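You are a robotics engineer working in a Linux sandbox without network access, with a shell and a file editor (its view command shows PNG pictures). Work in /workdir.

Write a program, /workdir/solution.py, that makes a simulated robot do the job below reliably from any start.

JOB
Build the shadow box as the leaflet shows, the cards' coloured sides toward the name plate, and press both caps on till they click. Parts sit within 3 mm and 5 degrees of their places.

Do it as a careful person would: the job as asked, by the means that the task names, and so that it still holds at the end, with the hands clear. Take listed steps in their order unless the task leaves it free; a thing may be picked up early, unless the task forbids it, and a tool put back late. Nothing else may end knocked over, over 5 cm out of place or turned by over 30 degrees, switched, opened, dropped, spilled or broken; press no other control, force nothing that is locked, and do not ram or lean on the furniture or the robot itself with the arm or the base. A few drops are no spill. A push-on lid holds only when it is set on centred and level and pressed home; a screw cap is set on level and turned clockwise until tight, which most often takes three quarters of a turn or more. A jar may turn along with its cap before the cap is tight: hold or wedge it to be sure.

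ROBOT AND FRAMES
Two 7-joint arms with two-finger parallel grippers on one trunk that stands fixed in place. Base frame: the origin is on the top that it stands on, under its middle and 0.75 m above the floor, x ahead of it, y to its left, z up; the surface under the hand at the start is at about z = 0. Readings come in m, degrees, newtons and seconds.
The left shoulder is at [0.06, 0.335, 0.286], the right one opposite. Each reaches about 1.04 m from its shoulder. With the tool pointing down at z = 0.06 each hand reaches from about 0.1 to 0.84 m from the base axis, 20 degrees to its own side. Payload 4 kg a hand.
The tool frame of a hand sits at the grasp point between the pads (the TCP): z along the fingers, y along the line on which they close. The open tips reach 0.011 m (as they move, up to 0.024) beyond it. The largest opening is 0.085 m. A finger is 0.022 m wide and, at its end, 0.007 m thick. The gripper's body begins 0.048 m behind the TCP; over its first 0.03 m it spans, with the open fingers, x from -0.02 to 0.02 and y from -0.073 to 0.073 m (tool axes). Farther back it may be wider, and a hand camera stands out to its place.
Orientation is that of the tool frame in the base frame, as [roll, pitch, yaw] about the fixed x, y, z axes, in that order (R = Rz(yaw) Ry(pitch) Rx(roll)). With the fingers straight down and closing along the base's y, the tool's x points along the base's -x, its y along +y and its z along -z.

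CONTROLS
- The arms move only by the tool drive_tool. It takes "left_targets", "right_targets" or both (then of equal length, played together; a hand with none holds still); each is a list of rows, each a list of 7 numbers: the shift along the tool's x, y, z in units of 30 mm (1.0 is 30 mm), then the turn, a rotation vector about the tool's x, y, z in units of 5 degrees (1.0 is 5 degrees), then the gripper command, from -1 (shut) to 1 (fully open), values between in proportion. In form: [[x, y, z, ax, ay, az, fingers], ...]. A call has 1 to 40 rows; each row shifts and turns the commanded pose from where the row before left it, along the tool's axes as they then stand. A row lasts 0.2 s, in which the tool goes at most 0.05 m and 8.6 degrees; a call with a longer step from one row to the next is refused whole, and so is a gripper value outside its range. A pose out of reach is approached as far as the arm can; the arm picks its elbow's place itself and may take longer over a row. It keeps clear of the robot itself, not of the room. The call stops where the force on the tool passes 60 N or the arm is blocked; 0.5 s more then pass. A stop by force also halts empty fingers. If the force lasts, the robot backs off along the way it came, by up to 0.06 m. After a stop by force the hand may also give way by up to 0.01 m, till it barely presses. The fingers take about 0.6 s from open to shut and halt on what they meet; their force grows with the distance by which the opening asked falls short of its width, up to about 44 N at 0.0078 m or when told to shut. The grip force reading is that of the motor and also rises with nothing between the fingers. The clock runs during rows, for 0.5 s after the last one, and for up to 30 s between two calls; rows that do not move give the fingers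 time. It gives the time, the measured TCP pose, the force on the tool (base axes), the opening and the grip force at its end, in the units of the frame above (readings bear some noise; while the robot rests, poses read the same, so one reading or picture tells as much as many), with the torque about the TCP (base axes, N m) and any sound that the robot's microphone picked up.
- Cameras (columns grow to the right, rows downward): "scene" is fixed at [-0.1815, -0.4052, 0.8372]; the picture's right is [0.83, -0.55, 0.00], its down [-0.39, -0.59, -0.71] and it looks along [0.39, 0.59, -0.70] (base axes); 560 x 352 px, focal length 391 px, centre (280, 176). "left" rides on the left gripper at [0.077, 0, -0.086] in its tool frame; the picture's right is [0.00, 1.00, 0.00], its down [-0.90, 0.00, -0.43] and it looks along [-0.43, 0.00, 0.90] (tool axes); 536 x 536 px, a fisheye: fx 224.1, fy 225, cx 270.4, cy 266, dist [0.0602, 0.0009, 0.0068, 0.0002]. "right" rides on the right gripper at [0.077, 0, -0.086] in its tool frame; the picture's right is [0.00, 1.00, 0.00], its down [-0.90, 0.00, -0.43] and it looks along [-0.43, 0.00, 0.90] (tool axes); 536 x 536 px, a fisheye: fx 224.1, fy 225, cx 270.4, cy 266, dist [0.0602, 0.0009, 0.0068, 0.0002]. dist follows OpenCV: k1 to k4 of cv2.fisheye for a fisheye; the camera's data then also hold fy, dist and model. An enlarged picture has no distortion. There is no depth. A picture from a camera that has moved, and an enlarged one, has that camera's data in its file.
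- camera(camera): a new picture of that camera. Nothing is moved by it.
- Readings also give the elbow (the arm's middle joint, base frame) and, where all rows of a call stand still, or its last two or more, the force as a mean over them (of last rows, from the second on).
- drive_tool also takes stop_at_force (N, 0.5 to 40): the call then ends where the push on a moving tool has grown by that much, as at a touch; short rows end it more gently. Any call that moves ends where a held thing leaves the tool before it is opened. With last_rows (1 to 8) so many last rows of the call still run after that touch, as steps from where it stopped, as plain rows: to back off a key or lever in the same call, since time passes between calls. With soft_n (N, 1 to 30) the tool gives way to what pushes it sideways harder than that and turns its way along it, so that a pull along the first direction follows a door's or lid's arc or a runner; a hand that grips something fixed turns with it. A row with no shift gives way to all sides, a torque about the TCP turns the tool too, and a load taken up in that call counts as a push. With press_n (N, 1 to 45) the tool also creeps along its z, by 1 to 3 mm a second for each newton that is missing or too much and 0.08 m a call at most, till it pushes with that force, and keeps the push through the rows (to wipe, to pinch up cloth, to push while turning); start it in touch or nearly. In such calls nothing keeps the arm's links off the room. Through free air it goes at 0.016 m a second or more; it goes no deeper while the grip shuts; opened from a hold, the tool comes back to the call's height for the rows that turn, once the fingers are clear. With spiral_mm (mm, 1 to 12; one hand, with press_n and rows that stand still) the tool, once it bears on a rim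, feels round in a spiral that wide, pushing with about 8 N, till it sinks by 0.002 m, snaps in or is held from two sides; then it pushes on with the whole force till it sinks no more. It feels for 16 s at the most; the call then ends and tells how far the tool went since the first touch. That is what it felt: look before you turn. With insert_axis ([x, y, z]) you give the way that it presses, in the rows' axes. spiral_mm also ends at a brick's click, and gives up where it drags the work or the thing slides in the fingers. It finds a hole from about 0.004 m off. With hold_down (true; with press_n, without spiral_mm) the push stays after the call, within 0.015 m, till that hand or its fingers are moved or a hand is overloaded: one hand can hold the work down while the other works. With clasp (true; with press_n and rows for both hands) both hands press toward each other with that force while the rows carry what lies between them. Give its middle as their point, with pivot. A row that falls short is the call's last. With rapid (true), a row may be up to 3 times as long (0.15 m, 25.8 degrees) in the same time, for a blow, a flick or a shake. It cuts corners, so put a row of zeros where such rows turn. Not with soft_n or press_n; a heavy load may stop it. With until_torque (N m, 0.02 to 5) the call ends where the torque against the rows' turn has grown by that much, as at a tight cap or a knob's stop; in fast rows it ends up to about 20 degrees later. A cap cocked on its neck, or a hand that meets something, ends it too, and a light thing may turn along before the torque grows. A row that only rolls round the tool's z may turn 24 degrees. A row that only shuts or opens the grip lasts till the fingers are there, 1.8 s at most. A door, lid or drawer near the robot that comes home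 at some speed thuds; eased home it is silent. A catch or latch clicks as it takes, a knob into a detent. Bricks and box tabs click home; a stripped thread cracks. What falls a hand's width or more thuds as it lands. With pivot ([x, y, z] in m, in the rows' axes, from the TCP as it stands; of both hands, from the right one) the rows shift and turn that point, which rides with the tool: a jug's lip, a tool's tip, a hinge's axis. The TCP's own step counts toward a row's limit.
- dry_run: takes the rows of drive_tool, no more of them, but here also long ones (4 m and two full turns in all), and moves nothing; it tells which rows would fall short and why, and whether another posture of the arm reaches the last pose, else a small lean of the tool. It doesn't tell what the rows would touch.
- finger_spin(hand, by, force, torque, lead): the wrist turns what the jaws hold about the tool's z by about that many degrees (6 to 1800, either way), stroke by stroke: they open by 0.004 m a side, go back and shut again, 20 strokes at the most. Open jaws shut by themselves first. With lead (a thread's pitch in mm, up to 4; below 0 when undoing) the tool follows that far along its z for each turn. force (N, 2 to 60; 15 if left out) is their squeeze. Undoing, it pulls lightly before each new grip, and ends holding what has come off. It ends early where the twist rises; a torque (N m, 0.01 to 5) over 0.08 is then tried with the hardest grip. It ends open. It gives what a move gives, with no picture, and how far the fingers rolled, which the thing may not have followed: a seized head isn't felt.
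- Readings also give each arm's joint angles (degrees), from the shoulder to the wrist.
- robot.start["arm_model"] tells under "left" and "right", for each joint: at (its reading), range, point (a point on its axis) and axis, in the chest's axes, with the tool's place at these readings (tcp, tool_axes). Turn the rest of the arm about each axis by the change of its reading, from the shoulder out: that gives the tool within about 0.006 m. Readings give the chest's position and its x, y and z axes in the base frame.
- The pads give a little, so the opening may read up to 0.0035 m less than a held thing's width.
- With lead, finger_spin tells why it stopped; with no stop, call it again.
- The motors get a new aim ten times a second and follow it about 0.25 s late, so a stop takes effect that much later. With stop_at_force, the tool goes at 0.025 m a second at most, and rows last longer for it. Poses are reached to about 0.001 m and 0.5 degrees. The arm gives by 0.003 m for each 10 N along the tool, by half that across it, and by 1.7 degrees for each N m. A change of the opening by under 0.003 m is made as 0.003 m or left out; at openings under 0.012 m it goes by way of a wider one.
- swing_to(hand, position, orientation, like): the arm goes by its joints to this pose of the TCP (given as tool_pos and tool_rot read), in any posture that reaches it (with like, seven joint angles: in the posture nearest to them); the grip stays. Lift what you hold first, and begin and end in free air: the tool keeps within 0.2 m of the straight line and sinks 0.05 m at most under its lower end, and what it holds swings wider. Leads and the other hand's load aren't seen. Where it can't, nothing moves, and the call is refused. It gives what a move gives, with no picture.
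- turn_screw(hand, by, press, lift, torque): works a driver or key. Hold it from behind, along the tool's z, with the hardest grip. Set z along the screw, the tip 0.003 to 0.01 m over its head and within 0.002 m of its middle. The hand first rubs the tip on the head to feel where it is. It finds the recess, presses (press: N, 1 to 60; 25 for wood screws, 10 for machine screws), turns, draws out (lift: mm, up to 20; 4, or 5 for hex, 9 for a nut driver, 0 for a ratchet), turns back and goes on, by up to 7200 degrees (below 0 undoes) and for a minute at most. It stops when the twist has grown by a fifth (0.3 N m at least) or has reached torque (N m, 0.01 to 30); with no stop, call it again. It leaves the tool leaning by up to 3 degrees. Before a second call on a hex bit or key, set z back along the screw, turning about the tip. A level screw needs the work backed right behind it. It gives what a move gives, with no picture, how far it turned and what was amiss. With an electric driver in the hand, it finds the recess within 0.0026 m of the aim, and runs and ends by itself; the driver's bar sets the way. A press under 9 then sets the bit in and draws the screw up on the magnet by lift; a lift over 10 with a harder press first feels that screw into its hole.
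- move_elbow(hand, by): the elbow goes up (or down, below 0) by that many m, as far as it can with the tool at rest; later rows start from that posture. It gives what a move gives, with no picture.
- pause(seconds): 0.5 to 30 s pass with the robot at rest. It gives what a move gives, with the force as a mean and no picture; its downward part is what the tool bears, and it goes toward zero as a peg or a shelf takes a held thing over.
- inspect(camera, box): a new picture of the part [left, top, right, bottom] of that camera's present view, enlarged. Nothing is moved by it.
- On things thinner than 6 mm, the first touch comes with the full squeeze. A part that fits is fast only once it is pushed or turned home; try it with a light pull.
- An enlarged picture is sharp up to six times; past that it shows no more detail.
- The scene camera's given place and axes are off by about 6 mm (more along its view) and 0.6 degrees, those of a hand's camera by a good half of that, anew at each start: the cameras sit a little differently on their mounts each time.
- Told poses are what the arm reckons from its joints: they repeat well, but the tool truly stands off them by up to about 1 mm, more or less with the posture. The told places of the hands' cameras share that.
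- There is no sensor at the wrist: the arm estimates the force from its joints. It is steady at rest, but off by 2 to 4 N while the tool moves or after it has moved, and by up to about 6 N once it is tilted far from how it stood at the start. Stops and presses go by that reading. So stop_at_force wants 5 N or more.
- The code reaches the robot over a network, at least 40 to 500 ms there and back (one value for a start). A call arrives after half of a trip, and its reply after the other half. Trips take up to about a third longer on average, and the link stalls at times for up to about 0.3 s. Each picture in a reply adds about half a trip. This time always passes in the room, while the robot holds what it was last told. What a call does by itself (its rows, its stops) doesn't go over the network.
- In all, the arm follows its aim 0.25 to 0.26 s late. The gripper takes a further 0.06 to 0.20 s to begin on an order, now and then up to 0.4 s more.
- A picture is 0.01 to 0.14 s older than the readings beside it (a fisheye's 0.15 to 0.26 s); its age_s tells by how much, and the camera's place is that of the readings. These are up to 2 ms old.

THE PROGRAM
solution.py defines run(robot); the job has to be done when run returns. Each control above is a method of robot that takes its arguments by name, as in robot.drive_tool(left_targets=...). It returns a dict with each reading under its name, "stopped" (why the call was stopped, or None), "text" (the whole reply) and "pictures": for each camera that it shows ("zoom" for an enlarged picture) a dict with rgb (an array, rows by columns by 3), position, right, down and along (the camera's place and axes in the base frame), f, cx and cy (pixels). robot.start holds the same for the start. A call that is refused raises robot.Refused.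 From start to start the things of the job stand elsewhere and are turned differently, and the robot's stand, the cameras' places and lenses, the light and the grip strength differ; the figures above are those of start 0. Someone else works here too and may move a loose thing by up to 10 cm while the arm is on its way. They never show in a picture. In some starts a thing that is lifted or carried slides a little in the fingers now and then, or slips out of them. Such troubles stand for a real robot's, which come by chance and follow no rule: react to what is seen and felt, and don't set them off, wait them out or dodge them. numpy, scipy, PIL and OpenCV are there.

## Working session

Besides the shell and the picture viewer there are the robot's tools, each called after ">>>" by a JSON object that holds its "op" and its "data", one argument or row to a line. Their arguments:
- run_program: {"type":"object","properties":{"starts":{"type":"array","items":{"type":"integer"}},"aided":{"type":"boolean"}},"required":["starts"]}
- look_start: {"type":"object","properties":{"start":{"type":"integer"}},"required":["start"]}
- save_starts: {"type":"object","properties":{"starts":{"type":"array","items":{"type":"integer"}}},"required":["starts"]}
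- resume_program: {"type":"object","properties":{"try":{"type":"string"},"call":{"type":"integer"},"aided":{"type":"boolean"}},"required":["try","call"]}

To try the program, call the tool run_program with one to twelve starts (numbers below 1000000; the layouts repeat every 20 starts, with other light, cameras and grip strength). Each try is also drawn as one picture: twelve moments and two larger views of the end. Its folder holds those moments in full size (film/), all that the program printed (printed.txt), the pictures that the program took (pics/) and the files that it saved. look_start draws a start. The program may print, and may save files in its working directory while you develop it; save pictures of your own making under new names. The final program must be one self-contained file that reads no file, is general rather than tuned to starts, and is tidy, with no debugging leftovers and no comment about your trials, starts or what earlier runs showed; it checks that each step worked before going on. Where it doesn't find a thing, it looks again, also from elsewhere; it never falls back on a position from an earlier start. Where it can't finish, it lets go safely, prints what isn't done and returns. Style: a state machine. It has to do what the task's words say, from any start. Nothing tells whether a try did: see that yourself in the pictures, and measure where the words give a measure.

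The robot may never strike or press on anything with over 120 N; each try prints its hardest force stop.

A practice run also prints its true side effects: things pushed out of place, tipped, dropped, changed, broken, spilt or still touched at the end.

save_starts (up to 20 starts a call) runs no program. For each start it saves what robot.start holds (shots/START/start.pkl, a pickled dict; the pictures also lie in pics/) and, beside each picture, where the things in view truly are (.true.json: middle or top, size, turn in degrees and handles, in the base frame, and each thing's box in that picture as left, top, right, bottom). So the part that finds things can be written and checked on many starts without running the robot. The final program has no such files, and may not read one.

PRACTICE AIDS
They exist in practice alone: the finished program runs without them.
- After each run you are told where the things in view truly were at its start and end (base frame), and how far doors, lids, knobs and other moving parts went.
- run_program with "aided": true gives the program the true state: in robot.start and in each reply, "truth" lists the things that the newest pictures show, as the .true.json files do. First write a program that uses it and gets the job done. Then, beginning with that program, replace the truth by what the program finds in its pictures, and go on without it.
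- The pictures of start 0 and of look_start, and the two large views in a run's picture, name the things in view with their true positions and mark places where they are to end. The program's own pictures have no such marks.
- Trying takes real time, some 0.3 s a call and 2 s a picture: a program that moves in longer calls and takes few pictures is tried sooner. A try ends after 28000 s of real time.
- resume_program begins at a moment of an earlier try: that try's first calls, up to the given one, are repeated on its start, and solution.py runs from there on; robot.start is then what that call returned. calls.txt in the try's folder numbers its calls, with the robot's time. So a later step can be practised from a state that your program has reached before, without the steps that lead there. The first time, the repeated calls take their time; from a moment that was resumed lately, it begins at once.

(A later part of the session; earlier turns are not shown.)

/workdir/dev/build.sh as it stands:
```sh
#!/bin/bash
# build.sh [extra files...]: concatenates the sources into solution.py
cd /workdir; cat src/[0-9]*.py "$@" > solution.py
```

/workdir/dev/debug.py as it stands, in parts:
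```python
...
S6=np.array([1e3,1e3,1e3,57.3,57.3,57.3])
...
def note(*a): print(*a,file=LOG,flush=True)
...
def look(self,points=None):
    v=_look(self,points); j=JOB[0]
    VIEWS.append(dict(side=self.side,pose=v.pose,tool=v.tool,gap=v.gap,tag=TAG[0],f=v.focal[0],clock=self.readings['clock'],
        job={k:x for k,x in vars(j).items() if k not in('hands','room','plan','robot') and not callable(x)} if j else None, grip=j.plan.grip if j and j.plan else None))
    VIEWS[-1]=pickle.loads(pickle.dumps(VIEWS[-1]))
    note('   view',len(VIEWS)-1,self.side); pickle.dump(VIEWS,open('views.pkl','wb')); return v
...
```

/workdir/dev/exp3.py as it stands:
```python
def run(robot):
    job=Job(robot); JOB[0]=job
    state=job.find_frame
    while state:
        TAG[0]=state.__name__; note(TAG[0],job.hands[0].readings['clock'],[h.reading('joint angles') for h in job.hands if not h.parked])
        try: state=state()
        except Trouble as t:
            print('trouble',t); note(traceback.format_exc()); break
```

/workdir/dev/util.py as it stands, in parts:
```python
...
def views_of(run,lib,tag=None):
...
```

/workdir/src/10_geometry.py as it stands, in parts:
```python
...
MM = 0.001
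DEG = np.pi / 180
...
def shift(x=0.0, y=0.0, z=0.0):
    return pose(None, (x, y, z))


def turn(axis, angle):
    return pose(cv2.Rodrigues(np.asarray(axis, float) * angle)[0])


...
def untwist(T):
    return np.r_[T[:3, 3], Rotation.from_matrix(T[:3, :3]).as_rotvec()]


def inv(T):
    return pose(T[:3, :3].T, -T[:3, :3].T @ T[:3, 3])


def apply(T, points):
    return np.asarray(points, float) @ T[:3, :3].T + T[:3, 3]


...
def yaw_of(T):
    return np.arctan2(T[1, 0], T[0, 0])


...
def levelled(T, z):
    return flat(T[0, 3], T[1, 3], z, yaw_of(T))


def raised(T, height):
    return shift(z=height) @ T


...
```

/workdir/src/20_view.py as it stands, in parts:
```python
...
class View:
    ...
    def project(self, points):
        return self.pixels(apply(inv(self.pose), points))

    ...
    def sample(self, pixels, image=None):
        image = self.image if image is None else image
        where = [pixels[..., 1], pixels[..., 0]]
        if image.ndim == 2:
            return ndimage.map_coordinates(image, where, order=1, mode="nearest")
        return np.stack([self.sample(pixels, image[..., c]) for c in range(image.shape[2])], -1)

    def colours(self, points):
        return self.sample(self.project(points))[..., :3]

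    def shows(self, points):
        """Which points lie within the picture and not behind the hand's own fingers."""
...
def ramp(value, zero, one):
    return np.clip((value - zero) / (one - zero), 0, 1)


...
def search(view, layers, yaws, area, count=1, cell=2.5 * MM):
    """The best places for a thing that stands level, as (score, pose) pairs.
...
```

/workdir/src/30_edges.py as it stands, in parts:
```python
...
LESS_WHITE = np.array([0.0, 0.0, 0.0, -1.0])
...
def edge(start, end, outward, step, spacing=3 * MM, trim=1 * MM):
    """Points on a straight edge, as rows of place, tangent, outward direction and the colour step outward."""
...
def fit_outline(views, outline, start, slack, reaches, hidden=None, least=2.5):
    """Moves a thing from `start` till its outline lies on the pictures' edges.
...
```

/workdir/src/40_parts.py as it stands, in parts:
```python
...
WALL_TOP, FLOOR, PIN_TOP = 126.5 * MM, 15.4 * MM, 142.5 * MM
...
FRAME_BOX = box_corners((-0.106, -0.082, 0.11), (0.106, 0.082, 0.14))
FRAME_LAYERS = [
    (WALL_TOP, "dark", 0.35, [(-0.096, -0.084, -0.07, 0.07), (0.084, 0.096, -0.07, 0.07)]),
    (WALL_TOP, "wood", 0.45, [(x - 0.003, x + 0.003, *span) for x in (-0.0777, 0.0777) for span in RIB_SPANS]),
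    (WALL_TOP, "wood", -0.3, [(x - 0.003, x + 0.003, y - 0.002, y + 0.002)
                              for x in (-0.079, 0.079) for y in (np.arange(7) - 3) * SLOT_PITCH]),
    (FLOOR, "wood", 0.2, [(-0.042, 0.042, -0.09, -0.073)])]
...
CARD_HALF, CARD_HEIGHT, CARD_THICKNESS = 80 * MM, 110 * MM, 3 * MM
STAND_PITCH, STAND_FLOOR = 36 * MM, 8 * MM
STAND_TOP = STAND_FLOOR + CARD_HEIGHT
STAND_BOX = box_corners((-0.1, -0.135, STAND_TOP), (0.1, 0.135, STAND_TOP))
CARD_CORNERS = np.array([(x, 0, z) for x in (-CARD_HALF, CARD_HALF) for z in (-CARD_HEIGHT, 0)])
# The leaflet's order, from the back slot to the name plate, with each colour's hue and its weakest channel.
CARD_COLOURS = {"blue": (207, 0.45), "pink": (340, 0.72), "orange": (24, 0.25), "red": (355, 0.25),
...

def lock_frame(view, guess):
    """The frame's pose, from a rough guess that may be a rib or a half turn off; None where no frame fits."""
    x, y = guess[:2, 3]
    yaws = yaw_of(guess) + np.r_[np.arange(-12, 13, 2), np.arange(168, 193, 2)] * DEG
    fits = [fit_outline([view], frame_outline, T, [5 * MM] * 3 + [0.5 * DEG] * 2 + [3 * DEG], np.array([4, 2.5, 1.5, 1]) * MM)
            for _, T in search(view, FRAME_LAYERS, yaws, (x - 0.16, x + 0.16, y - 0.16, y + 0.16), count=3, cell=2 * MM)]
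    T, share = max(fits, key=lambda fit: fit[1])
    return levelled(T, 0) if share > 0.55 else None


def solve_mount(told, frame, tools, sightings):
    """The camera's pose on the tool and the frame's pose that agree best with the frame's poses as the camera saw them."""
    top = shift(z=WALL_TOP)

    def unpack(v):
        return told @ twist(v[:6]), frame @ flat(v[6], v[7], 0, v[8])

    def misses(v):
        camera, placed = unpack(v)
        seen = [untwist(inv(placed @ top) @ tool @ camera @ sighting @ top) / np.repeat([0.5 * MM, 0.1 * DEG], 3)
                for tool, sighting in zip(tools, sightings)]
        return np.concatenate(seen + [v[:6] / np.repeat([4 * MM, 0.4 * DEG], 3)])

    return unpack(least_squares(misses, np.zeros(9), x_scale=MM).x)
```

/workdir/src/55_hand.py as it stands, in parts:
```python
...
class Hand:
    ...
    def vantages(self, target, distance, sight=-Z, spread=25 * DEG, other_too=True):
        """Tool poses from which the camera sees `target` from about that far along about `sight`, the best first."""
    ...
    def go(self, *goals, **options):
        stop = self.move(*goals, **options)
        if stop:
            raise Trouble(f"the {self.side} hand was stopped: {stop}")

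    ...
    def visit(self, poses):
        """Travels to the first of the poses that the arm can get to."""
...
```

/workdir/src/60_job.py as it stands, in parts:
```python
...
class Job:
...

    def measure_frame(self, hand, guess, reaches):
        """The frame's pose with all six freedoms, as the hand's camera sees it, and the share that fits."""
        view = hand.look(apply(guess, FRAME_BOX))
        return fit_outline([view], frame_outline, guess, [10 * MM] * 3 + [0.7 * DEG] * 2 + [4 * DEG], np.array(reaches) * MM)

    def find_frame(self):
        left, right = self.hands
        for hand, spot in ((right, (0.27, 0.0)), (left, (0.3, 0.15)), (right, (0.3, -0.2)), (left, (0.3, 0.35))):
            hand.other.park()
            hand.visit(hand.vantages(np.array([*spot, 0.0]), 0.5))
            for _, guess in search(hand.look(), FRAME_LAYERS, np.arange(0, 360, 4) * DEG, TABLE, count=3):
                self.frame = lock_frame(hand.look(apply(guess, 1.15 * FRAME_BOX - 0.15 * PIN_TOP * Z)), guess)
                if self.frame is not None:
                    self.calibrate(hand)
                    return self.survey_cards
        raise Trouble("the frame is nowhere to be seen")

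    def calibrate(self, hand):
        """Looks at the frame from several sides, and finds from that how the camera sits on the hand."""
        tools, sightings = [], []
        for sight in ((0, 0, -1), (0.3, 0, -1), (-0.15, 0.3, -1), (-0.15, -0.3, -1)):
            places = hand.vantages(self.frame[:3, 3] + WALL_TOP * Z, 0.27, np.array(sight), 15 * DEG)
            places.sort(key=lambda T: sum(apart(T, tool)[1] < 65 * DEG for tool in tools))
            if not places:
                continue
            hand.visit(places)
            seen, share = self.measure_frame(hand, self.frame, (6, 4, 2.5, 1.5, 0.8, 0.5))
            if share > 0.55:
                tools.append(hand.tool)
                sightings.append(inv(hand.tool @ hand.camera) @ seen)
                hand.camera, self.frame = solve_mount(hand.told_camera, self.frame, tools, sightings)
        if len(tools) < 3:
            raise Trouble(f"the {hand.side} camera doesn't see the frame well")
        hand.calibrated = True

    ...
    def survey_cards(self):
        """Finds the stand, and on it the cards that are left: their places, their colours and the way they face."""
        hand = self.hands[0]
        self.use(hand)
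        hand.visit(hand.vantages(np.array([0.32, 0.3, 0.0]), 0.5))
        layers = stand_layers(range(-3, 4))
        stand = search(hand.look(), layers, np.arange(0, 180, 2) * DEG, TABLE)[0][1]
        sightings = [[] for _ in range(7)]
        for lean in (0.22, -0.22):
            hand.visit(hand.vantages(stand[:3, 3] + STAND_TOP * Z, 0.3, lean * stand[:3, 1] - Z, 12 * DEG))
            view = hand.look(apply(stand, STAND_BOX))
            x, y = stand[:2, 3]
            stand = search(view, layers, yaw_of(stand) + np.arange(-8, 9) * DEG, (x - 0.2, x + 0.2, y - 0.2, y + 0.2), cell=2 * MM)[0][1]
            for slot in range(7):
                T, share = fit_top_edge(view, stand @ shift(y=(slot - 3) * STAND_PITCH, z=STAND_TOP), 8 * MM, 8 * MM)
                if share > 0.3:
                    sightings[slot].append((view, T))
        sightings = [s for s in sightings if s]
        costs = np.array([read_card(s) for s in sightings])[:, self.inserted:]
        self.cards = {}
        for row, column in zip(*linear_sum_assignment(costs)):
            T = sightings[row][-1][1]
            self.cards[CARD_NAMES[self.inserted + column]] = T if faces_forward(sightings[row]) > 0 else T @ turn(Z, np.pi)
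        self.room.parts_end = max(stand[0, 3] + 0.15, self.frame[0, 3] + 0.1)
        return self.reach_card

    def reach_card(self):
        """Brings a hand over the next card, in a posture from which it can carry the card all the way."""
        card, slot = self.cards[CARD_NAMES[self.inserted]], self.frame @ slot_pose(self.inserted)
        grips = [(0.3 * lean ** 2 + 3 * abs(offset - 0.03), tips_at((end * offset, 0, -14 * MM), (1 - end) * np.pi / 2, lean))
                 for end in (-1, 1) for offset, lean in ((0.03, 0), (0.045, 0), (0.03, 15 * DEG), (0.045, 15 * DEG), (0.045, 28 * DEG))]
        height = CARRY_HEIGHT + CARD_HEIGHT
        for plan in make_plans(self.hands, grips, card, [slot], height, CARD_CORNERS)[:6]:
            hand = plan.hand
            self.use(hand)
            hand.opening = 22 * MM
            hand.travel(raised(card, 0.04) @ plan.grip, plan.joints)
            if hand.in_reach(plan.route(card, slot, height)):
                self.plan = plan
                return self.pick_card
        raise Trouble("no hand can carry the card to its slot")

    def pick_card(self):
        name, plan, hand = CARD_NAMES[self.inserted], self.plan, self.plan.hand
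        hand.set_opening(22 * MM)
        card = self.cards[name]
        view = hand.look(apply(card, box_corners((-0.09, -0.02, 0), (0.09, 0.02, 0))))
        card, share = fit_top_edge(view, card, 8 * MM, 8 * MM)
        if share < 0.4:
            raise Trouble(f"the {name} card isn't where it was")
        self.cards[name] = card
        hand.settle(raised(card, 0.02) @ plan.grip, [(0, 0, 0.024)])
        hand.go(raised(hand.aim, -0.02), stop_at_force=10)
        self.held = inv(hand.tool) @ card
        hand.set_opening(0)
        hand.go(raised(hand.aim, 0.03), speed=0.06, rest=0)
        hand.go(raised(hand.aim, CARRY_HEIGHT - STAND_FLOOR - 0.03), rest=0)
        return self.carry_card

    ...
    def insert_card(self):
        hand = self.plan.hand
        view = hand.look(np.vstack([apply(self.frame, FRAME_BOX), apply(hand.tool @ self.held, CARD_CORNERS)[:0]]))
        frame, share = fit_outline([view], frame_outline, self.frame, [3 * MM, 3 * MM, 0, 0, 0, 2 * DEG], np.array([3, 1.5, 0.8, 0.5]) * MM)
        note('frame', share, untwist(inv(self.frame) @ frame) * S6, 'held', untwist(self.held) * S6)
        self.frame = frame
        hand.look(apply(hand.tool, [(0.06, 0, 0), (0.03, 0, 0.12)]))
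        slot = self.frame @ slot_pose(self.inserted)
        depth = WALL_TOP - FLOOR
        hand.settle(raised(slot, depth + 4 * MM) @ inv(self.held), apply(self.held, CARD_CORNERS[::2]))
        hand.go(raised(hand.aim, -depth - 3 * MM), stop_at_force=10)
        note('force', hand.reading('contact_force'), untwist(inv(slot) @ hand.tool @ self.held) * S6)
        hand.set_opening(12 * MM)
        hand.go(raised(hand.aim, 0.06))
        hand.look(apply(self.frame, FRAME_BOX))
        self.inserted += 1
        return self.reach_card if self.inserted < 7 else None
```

View /tmp/m.png

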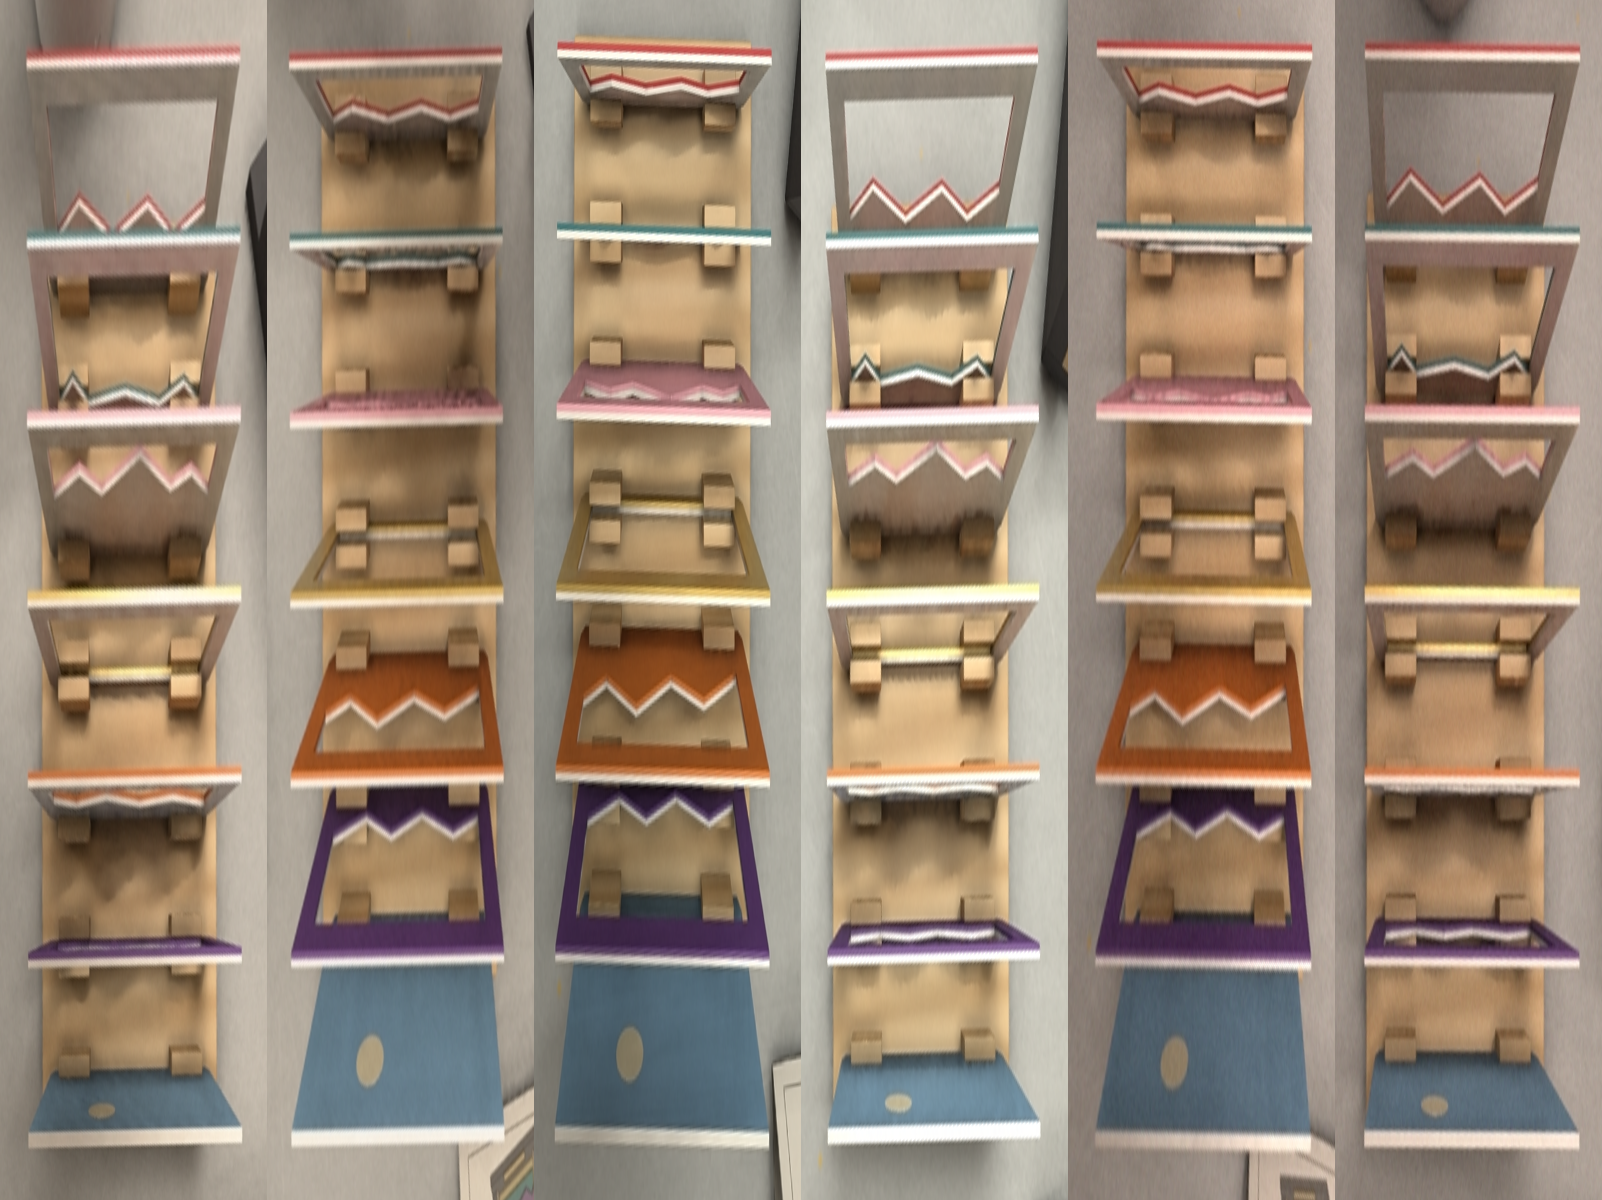

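```bash
cd /workdir && python3 - <<'EOF'
p='src/40_parts.py'; s=open(p).read()
a=s.index('# The leaflet\'s order, from the back slot'); b=s.index('def lock_frame')
s=s[:a]+'''# The leaflet's order, from the back slot to the name plate: each colour's hue and its least and greatest saturation.
CARD_COLOURS = {"blue": (205, 0.3, 0.6), "pink": (340, 0.12, 0.42), "orange": (24, 0.45, 0.9), "red": (356, 0.5, 0.85),
                "purple": (272, 0.45, 0.8), "teal": (182, 0.3, 0.9), "gold": (48, 0.25, 0.8)}
CARD_NAMES = list(CARD_COLOURS)
BACK = CARD_THICKNESS / 2


def white_from(name):
    """Where the white layer begins: the sky is printed on white card, the others are of two layers."""
    return -BACK if name == "blue" else 0.0


def stand_layers(slots):
    """The looks of the stand with cards in the given slots, which count from -3 to 3."""
    return [(STAND_TOP, "line", 0.7, [(-0.078, 0.078, k * STAND_PITCH - 0.002, k * STAND_PITCH + 0.002) for k in slots]),
            (STAND_FLOOR, "vivid", 0.3, [(-0.088, 0.088, -0.123, 0.123)])]


def white_strip(start, end, front, spacing=4 * MM):
    """Both borders of the white layer along an edge of a card."""
    return np.vstack([edge(start + y * Y, end + y * Y, side * Y, LESS_WHITE, spacing, 3 * MM) for y, side in ((front, -1), (BACK, 1))])


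def strip_end(corner, outward, front, step):
    return edge(corner + front * Y, corner + BACK * Y, outward, step, 0.15 * MM, 0.5 * MM)


def fit_top_edge(view, guess, front, sideways, lengthways):
    """Finds a card's top edge near `guess`, at the same height and slope. Gives its pose and the share that fits."""
    step, middle = 0.25 * MM, (front + BACK) / 2
    eye = apply(inv(guess), view.eye)
    ends = [end for end in (-1, 1) if end * eye[0] < CARD_HALF - lengthways]
    xs = np.arange(-CARD_HALF - lengthways - 3 * MM, CARD_HALF + lengthways + 3 * MM, 2 * step)
    ys = np.arange(-sideways - 9 * MM, sideways + 9 * MM, step)
    points = apply(guess, np.dstack([*np.meshgrid(xs, ys, indexing="ij"), np.zeros((len(xs), len(ys)))]))
    seen = view.shows(points) & (np.isin(np.sign(xs), ends) | (np.abs(xs) < CARD_HALF - lengthways))[:, None]
    white = ndimage.uniform_filter1d(view.sample(view.project(points), view.image[..., 3]), 5, axis=1)
    flank = int((BACK - middle + 0.8 * MM) / step)
    ridge = np.clip(white - np.maximum(np.roll(white, flank, 1), np.roll(white, -flank, 1)), -10, 60) * seen
    rows, tried = np.arange(len(xs))[:, None], []
    for slope in np.arange(-3, 3.1, 0.2) * DEG:
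        columns = np.clip(np.arange(len(ys)) + np.round(slope * xs / step).astype(int)[:, None], 0, len(ys) - 1)
        strength = np.where(np.abs(ys - middle) <= sideways, ridge[rows, columns].sum(0), -np.inf)
        tried.append((strength.max(), slope, strength.argmax(), columns))
    _, slope, best, columns = max(tried, key=lambda trial: trial[0])
    line, line_seen = ridge[rows[:, 0], columns[:, best]], seen[rows[:, 0], columns[:, best]]
    if line_seen.sum() < 40:
        return guess, 0.0
    line = np.minimum(line, np.median(line[line_seen])) - 0.5 * np.median(line[line_seen]) * line_seen
    slides = np.arange(-lengthways, lengthways + step, step)
    slide = slides[np.argmax([line[np.abs(xs - s) < CARD_HALF].sum() - 1000 * abs(s) for s in slides])]
    start = guess @ shift(y=ys[best] - middle) @ turn(Z, slope) @ shift(x=slide)
    outline = np.vstack([white_strip(-CARD_HALF * X, CARD_HALF * X, front)] +
                        [strip_end(end * CARD_HALF * X, end * X, front, LESS_WHITE) for end in ends])
    return fit_outline([view], lambda _: outline, start, [2 * MM, MM, 0, 0, 0, DEG], np.array([1.2, 0.7, 0.5]) * MM)


def colour_miss(colour, hue, least, most):
    """How unlike a hue within a range of saturations a colour is; about 1 for a fair match."""
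    red, green, blue = colour / colour.max()
    tint = complex(red - (green + blue) / 2, 0.866 * (green - blue)) * np.exp(-1j * hue * DEG)
    tint *= np.ptp([red, green, blue]) / max(abs(tint), 1e-6)
    return min(abs(tint - np.clip(tint.real, least, most)) / (0.04 + 0.1 * abs(tint)), 5.0)


def card_miss(view, T, name):
    """How unlike the named card, with its coloured side toward -y, the card at T looks. 0 to 1 is a fair match."""
    def colour(y, z):
        points = apply(T, [(x, y, z) for x in np.linspace(-0.07, 0.07, 40)])
        seen = view.shows(points)
        return np.median(view.colours(points[seen] if seen.any() else points), 0) + 1

    eye, white, grey = apply(inv(T), view.eye), colour(BACK / 2, 0), (0, 0, 0)
    layer = colour_miss(colour(-0.55 * BACK, 0) / white, *(CARD_COLOURS[name] if white_from(name) == 0 else grey))
    face = colour(np.copysign(BACK, eye[1]), -6 * MM) / white
    face = colour_miss(face, *CARD_COLOURS[name]) if eye[1] < 0 else min(5.0, max(0.0, np.ptp(face) / face.max() - 0.2) / 0.08)
    weight = ramp(abs(eye[1]) / eye[2], 0.1, 0.25)
    return (layer + weight * face) / (1 + weight)


def read_slot(views, place):
    """For a place on the stand: how unlike each of the leaflet's cards its card is, and the card's pose if it is that one."""
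    misses, poses = np.full(len(CARD_NAMES), 9.0), [None] * len(CARD_NAMES)
    for guess, front in itertools.product((place, place @ turn(Z, np.pi)), (0.0, -BACK)):
        fits = [fit_top_edge(view, guess, front, 8 * MM, 8 * MM) for view in views]
        for index, name in enumerate(CARD_NAMES):
            if white_from(name) == front:
                miss = np.mean([card_miss(view, T, name) + 2 * (1 - share) for view, (T, share) in zip(views, fits)])
                if miss < misses[index]:
                    misses[index], poses[index] = miss, max(fits, key=lambda fit: fit[1])[0]
    return misses, poses


def held_card_box(held):
    """The points, in the tool's axes, that a picture for `fit_held_card` has to show."""
    end = np.sign(held[0, 0])
    return apply(held, [(end * (CARD_HALF + 0.02), 0, -CARD_HEIGHT), (end * (CARD_HALF - 0.025), 0, 0)])


def fit_held_card(view, guess, name):
    """The pose of a card in the fingers, seen edge-on from beyond its end with something dark below; None if it isn't there."""
    end, front = np.sign(apply(inv(guess), view.eye)[0]), white_from(name)
    top, bottom = end * CARD_HALF * X, end * CARD_HALF * X - CARD_HEIGHT * Z
    strips = np.vstack([white_strip(top, top - end * 0.08 * X, front, 1.5 * MM), white_strip(top, bottom, front, 3 * MM)])
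    T, share = fit_outline([view], lambda _: strips, guess, [0, MM, 0, 0.5 * DEG, 0, 0.5 * DEG], np.array([2, 1.2, 0.6]) * MM)
    return T, share


'''+s[b:]
a=s.index('def lock_frame'); b=s.index('def solve_mount')
s=s[:a]+'''def lock_frame(view, guess, spins=(0,)):
    """The frame's pose with all six freedoms, from a guess that may be a rib's width off; None where no frame fits."""
    def fit(T):
        return fit_outline([view], frame_outline, T, [8 * MM] * 3 + [0.6 * DEG] * 2 + [3 * DEG], np.array([5, 3, 1.5, 0.8, 0.5]) * MM)

    fits = [fit(guess)]
    if fits[0][1] < 0.88:
        x, y = guess[:2, 3]
        yaws = yaw_of(guess) + np.add.outer(spins, np.arange(-12, 13, 2) * DEG).ravel()
        fits += [fit(T) for _, T in search(view, FRAME_LAYERS, yaws, (x - 0.16, x + 0.16, y - 0.16, y + 0.16), 3, 2 * MM)]
    T, share = max(fits, key=lambda fitted: fitted[1])
    return T if share > 0.55 else None


'''+s[b:]
open(p,'w').write(s)
p='src/60_job.py'; s=open(p).read()
a=s.index('    def measure_frame'); b=s.index('    def find_frame')
s=s[:a]+s[b:]
s=s.replace('''                self.frame = lock_frame(hand.look(apply(guess, 1.15 * FRAME_BOX - 0.15 * PIN_TOP * Z)), guess)
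                if self.frame is not None:
''','''                seen = lock_frame(hand.look(apply(guess, FRAME_BOX * [1.15, 1.15, 1])), guess, (0, np.pi))
                if seen is not None:
                    self.frame = levelled(seen, 0)
''')
s=s.replace('''            seen, share = self.measure_frame(hand, self.frame, (6, 4, 2.5, 1.5, 0.8, 0.5))
            if share > 0.55:
''','''            seen = lock_frame(hand.look(apply(self.frame, FRAME_BOX)), self.frame)
            if seen is not None:
''')
a=s.index('        sightings = [[] for _ in range(7)]'); b=s.index('        self.room.parts_end')
s=s[:a]+'''        views = []
        for lean in (0.22, -0.22):
            hand.visit(hand.vantages(stand[:3, 3] + STAND_TOP * Z, 0.28, lean * stand[:3, 1] - Z, 12 * DEG))
            views.append(hand.look(apply(stand, STAND_BOX)))
            x, y = stand[:2, 3]
            yaws = yaw_of(stand) + np.arange(-8, 9) * DEG
            stand = search(views[-1], layers, yaws, (x - 0.2, x + 0.2, y - 0.2, y + 0.2), cell=2 * MM)[0][1]
        slots = [read_slot(views, stand @ shift(y=slot * STAND_PITCH, z=STAND_TOP)) for slot in range(-3, 4)]
        misses = np.array([miss for miss, _ in slots])
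        note(misses)
        self.cards = {CARD_NAMES[self.inserted + column]: slots[row][1][self.inserted + column]
                      for row, column in zip(*linear_sum_assignment(misses[:, self.inserted:]))}
        note({n: (T[:2, 3] * 1e3, round(yaw_of(T) / DEG, 1)) for n, T in self.cards.items()})
'''+s[b:]
s=s.replace('fit_top_edge(view, card, 8 * MM, 8 * MM)','fit_top_edge(view, card, white_from(name), 8 * MM, 8 * MM)\n        note("prepick", untwist(inv(self.cards[name]) @ card) * S6, share, [round(card_miss(view, card, n), 1) for n in CARD_NAMES])')
s=s.replace("((0.03, 0), (0.045, 0), (0.03, 15 * DEG), (0.045, 15 * DEG), (0.045, 28 * DEG))","((0.02, 0), (0.04, 0), (0.01, 15 * DEG), (0.04, 15 * DEG), (0.04, 28 * DEG))")
s=s.replace("0.3 * lean ** 2 + 3 * abs(offset - 0.03)","2 * lean + 15 * abs(offset - 0.02)")
s=s.replace('''        hand.look(apply(hand.tool, [(0.06, 0, 0), (0.03, 0, 0.12)]))
''','''        hand.look(apply(hand.tool, held_card_box(self.held)))
''')
s=s.replace('''        hand.go(raised(hand.aim, -depth - 3 * MM), stop_at_force=10)
''','''        hand.go(raised(hand.aim, -16 * MM), stop_at_force=10)
        hand.look(apply(hand.tool, held_card_box(self.held)))
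        hand.go(raised(hand.aim, -depth + 13 * MM), stop_at_force=10)
''')
open(p,'w').write(s)
EOF
dev/build.sh dev/debug.py dev/exp3.py
cat > dev/t_stand.py <<'EOF'
import sys,time; sys.path.insert(0,'dev'); sys.path.insert(0,'.')
from util import *; from solution import *; import solution
for run in sys.argv[1:]:
    V=(views_of(run,solution,'stand') or views_of(run,solution,'survey'))[-2:]
    sc,S=search(V[-1],stand_layers(range(-3,4)),np.arange(60,120,1)*DEG,(0.1,0.6,0,0.6),cell=2*MM)[0]
    t=time.time()
    for k in range(7):
        m,P=read_slot(V,S@shift(y=(k-3)*STAND_PITCH,z=STAND_TOP)); T=P[m.argmin()]
        print('  ',k,m.round(1),CARD_NAMES[m.argmin()],T[:2,3]*1e3,round(yaw_of(T)/DEG,2))
    print(time.time()-t)
EOF
python3 dev/t_stand.py runs/010_start2 runs/009_start1 runs/009_start9
```

```text
   0 [0.6 3.4 4.7 4.7 4.7 3.6 4.6] blue [381.93 329.58] -80.38
   1 [4.3 3.9 3.3 4.5 1.4 3.7 2.4] purple [346.44 323.51] -80.39
   2 [4.7 3.  0.  2.8 5.  5.  2.4] orange [310.95 317.48] -80.4
   3 [2.7 2.9 2.8 4.2 4.3 4.3 1.3] gold [274.93 310.85] -80.43
   4 [2.3 1.3 3.5 4.8 4.8 4.8 1.9] pink [239.59 304.95] -80.41
   5 [2.8 2.1 3.9 3.9 3.9 2.6 2.2] pink [205.95 299.77] 99.62
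   6 [3.4 1.  1.4 1.1 2.9 2.9 2. ] pink [168.62 292.91] -80.43
1.5560898780822754
   0 [0.6 3.  4.3 4.3 4.3 4.3 3.6] blue [442.16 212.  ] -86.46
   1 [3.6 3.9 3.4 4.6 1.6 3.8 2.5] purple [406.47 209.65] -86.45
   2 [3.3 2.8 0.2 3.  4.9 5.  2.3] orange [370.6  207.52] -86.45
   3 [3.8 3.5 3.  4.4 4.7 4.7 1.4] gold [336.83 201.1 ] -86.52
   4 [2.7 1.  2.7 3.9 4.4 4.4 1.5] pink [300.75 198.91] -86.52
   5 [3.9 2.9 2.7 3.9 3.9 0.4 1.8] teal [263.43 201.02] -86.44
   6 [4.1 1.6 1.6 0.4 3.6 3.6 2.1] red [227.66 198.82] -86.45
1.3441474437713623
   0 [1.1 3.4 4.7 4.7 4.7 4.5 4.7] blue [387.23 286.94] -95.64
   1 [4.2 3.8 3.5 4.6 1.9 4.1 2.6] purple [351.16 290.26] -95.78
   2 [2.8 3.2 0.5 3.1 5.4 5.4 2.8] orange [315.08 294.21] -95.67
   3 [3.7 2.6 3.3 4.6 4.8 4.8 1.2] gold [278.79 297.83] -95.71
   4 [2.9 0.8 3.3 4.1 4.3 4.3 1.8] pink [242.63 301.46] -95.72
   5 [3.5 1.8 3.8 3.8 3.8 0.9 2.9] teal [206.42 305.02] -95.72
   6 [2.9 1.3 1.5 0.4 3.2 3.2 2.7] red [170.47 310.3 ] -95.74
1.329577922821045
```

```bash
cd /workdir && cat > dev/t_col.py <<'EOF'
import sys,time; sys.path.insert(0,'dev'); sys.path.insert(0,'.')
from util import *; from solution import *; import solution
def hs(c):
    c=np.float32(c/c.max()); h=cv2.cvtColor(c[None,None],cv2.COLOR_RGB2HSV)[0,0]; return f"{h[0]:4.0f} {h[1]:.2f}"
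rows={}
for run in sys.argv[1:]:
    V=(views_of(run,solution,'stand') or views_of(run,solution,'survey'))[-2:]
    for v in V:
      sc,S=search(v,stand_layers(range(-3,4)),np.arange(-120,-60,1)*DEG,(0.1,0.6,0,0.6),cell=2*MM)[0]
      for k,n in enumerate('red teal pink gold orange purple blue'.split()):
        T,sh=fit_top_edge(v,S@shift(y=(k-3)*STAND_PITCH,z=STAND_TOP),white_from(n),8*MM,8*MM)
        col=lambda y,z:np.median(v.colours(apply(T,[(x,y,z) for x in np.linspace(-.07,.07,40)])),0)+1
        eye=apply(inv(T),v.eye); w=col(.00075,0); f=col(np.copysign(BACK,eye[1]),-.006)
        rows.setdefault(n,[]).append(f"{n:7}{sh:.2f} w {w.round().astype(int)} layer "+' | '.join(hs(col(y*MM,0)/w) for y in(-.5,-.8,-1.1))+f"  eye {eye[1]/eye[2]:5.2f} face {hs(f/w)} lev {(f/w).max():.2f}")
for r in rows.values(): print('\n'.join(r))
EOF
python3 dev/t_col.py runs/010_start2 runs/009_start1 runs/009_start9
```

```text
red    0.95 w [252 229 222] layer    1 0.26 |    3 0.32 |    3 0.34  eye  0.58 face   49 0.10 lev 0.52
red    0.99 w [218 194 177] layer    2 0.31 |    2 0.39 |    0 0.37  eye  0.19 face   69 0.04 lev 0.56
red    0.95 w [256 255 242] layer    0 0.53 |    0 0.57 |    3 0.58  eye  0.12 face   27 0.15 lev 0.46
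red    1.00 w [256 255 252] layer    2 0.39 |    2 0.47 |    2 0.45  eye  0.51 face   32 0.14 lev 0.54
red    0.95 w [256 243 225] layer  359 0.48 |  359 0.54 |  358 0.52  eye  0.15 face   22 0.15 lev 0.48
red    0.95 w [255 234 219] layer  360 0.38 |  360 0.46 |    0 0.44  eye  0.50 face   28 0.11 lev 0.45
teal   1.00 w [245 244 238] layer  176 0.12 |  176 0.14 |  170 0.13  eye  0.45 face   14 0.26 lev 0.63
teal   0.99 w [200 188 173] layer  172 0.12 |  161 0.13 |  130 0.09  eye  0.07 face   27 0.09 lev 0.71
teal   0.95 w [256 256 243] layer  183 0.33 |  183 0.37 |  178 0.29  eye -0.00 face  137 0.11 lev 0.54
teal   1.00 w [256 256 256] layer  174 0.20 |  176 0.26 |  174 0.23  eye  0.39 face   16 0.23 lev 0.64
teal   0.95 w [256 248 231] layer  182 0.19 |  179 0.22 |  175 0.17  eye  0.04 face   14 0.07 lev 0.75
teal   0.95 w [250 234 220] layer  183 0.18 |  185 0.24 |  184 0.24  eye  0.38 face    9 0.20 lev 0.54
pink   0.55 w [250 240 232] layer  352 0.10 |  354 0.11 |  352 0.14  eye  0.33 face   32 0.25 lev 0.52
pink   0.57 w [226 203 185] layer  342 0.15 |  342 0.18 |  342 0.20  eye -0.05 face  343 0.25 lev 0.77
pink   0.95 w [256 252 240] layer  348 0.22 |  346 0.23 |  346 0.23  eye -0.12 face  351 0.32 lev 0.60
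pink   0.55 w [256 256 254] layer  349 0.07 |  352 0.11 |  353 0.12  eye  0.28 face   33 0.24 lev 0.57
pink   0.88 w [256 236 220] layer  346 0.20 |  345 0.22 |  344 0.23  eye -0.08 face  349 0.28 lev 0.71
pink   0.58 w [254 230 215] layer  346 0.17 |  345 0.19 |  345 0.20  eye  0.26 face   33 0.20 lev 0.47
gold   0.65 w [252 243 225] layer   67 0.11 |   65 0.12 |   61 0.12  eye  0.21 face   21 0.19 lev 0.55
gold   1.00 w [248 226 196] layer   45 0.29 |   44 0.35 |   44 0.39  eye -0.18 face   40 0.53 lev 0.54
gold   0.95 w [256 247 221] layer   43 0.38 |   43 0.43 |   42 0.44  eye -0.23 face   37 0.51 lev 0.52
gold   0.67 w [256 256 250] layer   58 0.12 |   59 0.16 |   59 0.18  eye  0.16 face   25 0.25 lev 0.60
gold   0.95 w [251 221 195] layer   46 0.31 |   46 0.37 |   45 0.40  eye -0.20 face   41 0.51 lev 0.54
gold   0.66 w [253 233 207] layer   72 0.18 |   74 0.21 |   72 0.22  eye  0.15 face   16 0.20 lev 0.52
orange 1.00 w [248 225 203] layer   24 0.45 |   25 0.54 |   25 0.55  eye  0.09 face   28 0.09 lev 0.59
orange 1.00 w [253 234 216] layer   23 0.42 |   24 0.51 |   24 0.57  eye -0.30 face   25 0.74 lev 0.59
orange 0.95 w [248 233 214] layer   24 0.47 |   25 0.57 |   25 0.60  eye -0.35 face   25 0.73 lev 0.55
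orange 1.00 w [256 256 244] layer   26 0.46 |   26 0.52 |   26 0.53  eye  0.05 face    7 0.06 lev 0.82
orange 0.95 w [249 219 202] layer   23 0.37 |   24 0.49 |   24 0.55  eye -0.32 face   25 0.73 lev 0.56
orange 0.69 w [256 234 215] layer   22 0.46 |   23 0.52 |   23 0.53  eye  0.03 face  346 0.01 lev 0.81
purple 1.00 w [231 213 197] layer  275 0.31 |  273 0.36 |  272 0.36  eye -0.04 face  268 0.27 lev 0.57
purple 1.00 w [246 237 233] layer  284 0.23 |  283 0.30 |  282 0.34  eye -0.42 face  282 0.43 lev 0.37
purple 0.95 w [221 214 209] layer  279 0.27 |  276 0.33 |  275 0.38  eye -0.47 face  276 0.46 lev 0.35
purple 1.00 w [256 256 255] layer  281 0.25 |  280 0.31 |  280 0.33  eye -0.07 face  285 0.34 lev 0.43
purple 0.95 w [207 191 187] layer  293 0.15 |  286 0.25 |  282 0.32  eye -0.43 face  278 0.45 lev 0.39
purple 0.95 w [254 234 224] layer  279 0.25 |  277 0.32 |  276 0.36  eye -0.09 face  282 0.37 lev 0.38
blue   1.00 w [217 201 180] layer  248 0.00 |  219 0.03 |  215 0.07  eye -0.16 face  209 0.34 lev 0.60
blue   1.00 w [249 241 230] layer  209 0.03 |  211 0.05 |  210 0.08  eye -0.54 face  207 0.32 lev 0.61
blue   0.87 w [203 195 180] layer  209 0.02 |  210 0.05 |  211 0.08  eye -0.58 face  208 0.38 lev 0.57
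blue   1.00 w [256 256 255] layer  221 0.01 |  224 0.00 |  212 0.01  eye -0.18 face  202 0.27 lev 0.58
blue   0.87 w [216 196 179] layer  220 0.04 |  216 0.07 |  215 0.10  eye -0.55 face  210 0.39 lev 0.59
blue   0.87 w [246 226 209] layer  209 0.02 |  214 0.04 |  213 0.06  eye -0.20 face  209 0.33 lev 0.53
```

```bash
cd /workdir && python3 - <<'EOF'
p='src/40_parts.py'; s=open(p).read()
a=s.index('CARD_COLOURS = {'); b=s.index('CARD_NAMES =')
s=s[:a]+'''CARD_COLOURS = {"blue": (207, 0.25, 0.6), "pink": (346, 0.12, 0.36), "orange": (24, 0.48, 0.9), "red": (358, 0.38, 0.85),
                "purple": (278, 0.27, 0.8), "teal": (179, 0.14, 0.9), "gold": (48, 0.16, 0.8)}
'''+s[b:]
s=s.replace("(0.04 + 0.1 * abs(tint))","(0.02 + 0.1 * abs(tint))")
s=s.replace("+ 2 * (1 - share) for","+ 6 * ramp(share, 0.5, 0) for")
s=s.replace("CARD_NAMES), 9.0)","CARD_NAMES), np.inf)")
s=s.replace("(0, 0, 0)\n    layer","(207, 0, 0.08)\n    layer")
s=s.replace("np.ptp(face) / face.max() - 0.2) / 0.08","np.ptp(face) / face.max() - 0.24) / 0.06")
open(p,'w').write(s)
EOF
dev/build.sh dev/debug.py dev/exp3.py; python3 dev/t_stand.py runs/010_start2 runs/009_start1 runs/009_start9
```

```text
   0 [0.2 5.  5.  5.  5.  3.2 5. ] blue [381.93 329.58] -80.38
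   1 [3.8 4.5 4.2 4.6 0.6 3.7 2.6] purple [346.44 323.51] -80.39
   2 [3.9 3.6 0.1 3.2 5.  5.  2.8] orange [310.95 317.48] -80.4
   3 [2.2 3.2 3.  3.9 4.  4.  0.8] gold [274.93 310.85] -80.43
   4 [3.4 0.3 3.8 3.8 3.8 3.8 1.3] pink [239.59 304.95] -80.41
   5 [1.7 2.7 3.8 3.8 3.8 0.8 2.2] teal [204.48 299.49] -80.38
   6 [2.8 1.  2.  0.4 2.8 2.8 2.6] red [168.62 292.91] -80.43
1.700535535812378
   0 [0.2 3.  3.3 3.3 3.3 3.3 2.3] blue [442.16 212.  ] -86.46
   1 [3.8 4.6 4.3 4.7 0.2 4.  2.8] purple [406.47 209.65] -86.45
   2 [2.  3.7 0.1 3.4 4.3 5.  2.9] orange [370.6  207.52] -86.45
   3 [3.7 3.9 2.9 4.2 4.3 4.3 0.8] gold [336.83 201.1 ] -86.52
   4 [3.4 0.2 3.3 2.9 3.8 3.8 1.3] pink [300.75 198.91] -86.52
   5 [2.9 3.5 3.8 3.8 3.8 0.3 2.3] teal [263.43 201.02] -86.44
   6 [4.6 2.  2.  0.2 3.5 3.5 1.4] red [227.66 198.82] -86.45
1.4038889408111572
   0 [0.3 4.5 4.7 4.7 4.7 4.2 4.7] blue [387.23 286.94] -95.64
   1 [4.1 4.4 4.4 4.6 0.2 3.7 2.8] purple [351.16 290.26] -95.78
   2 [2.1 4.2 0.2 3.1 5.  5.  3.1] orange [315.08 294.21] -95.67
   3 [3.2 2.8 3.3 4.4 4.4 4.4 1.1] gold [278.79 297.83] -95.71
   4 [3.7 0.  3.8 3.3 3.8 3.8 1.6] pink [242.63 301.46] -95.72
   5 [2.6 2.3 3.8 3.8 3.8 0.2 2.6] teal [206.42 305.02] -95.72
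   6 [2.5 1.6 1.9 0.1 3.1 3.1 2.3] red [170.47 310.3 ] -95.74
1.391033411026001
```

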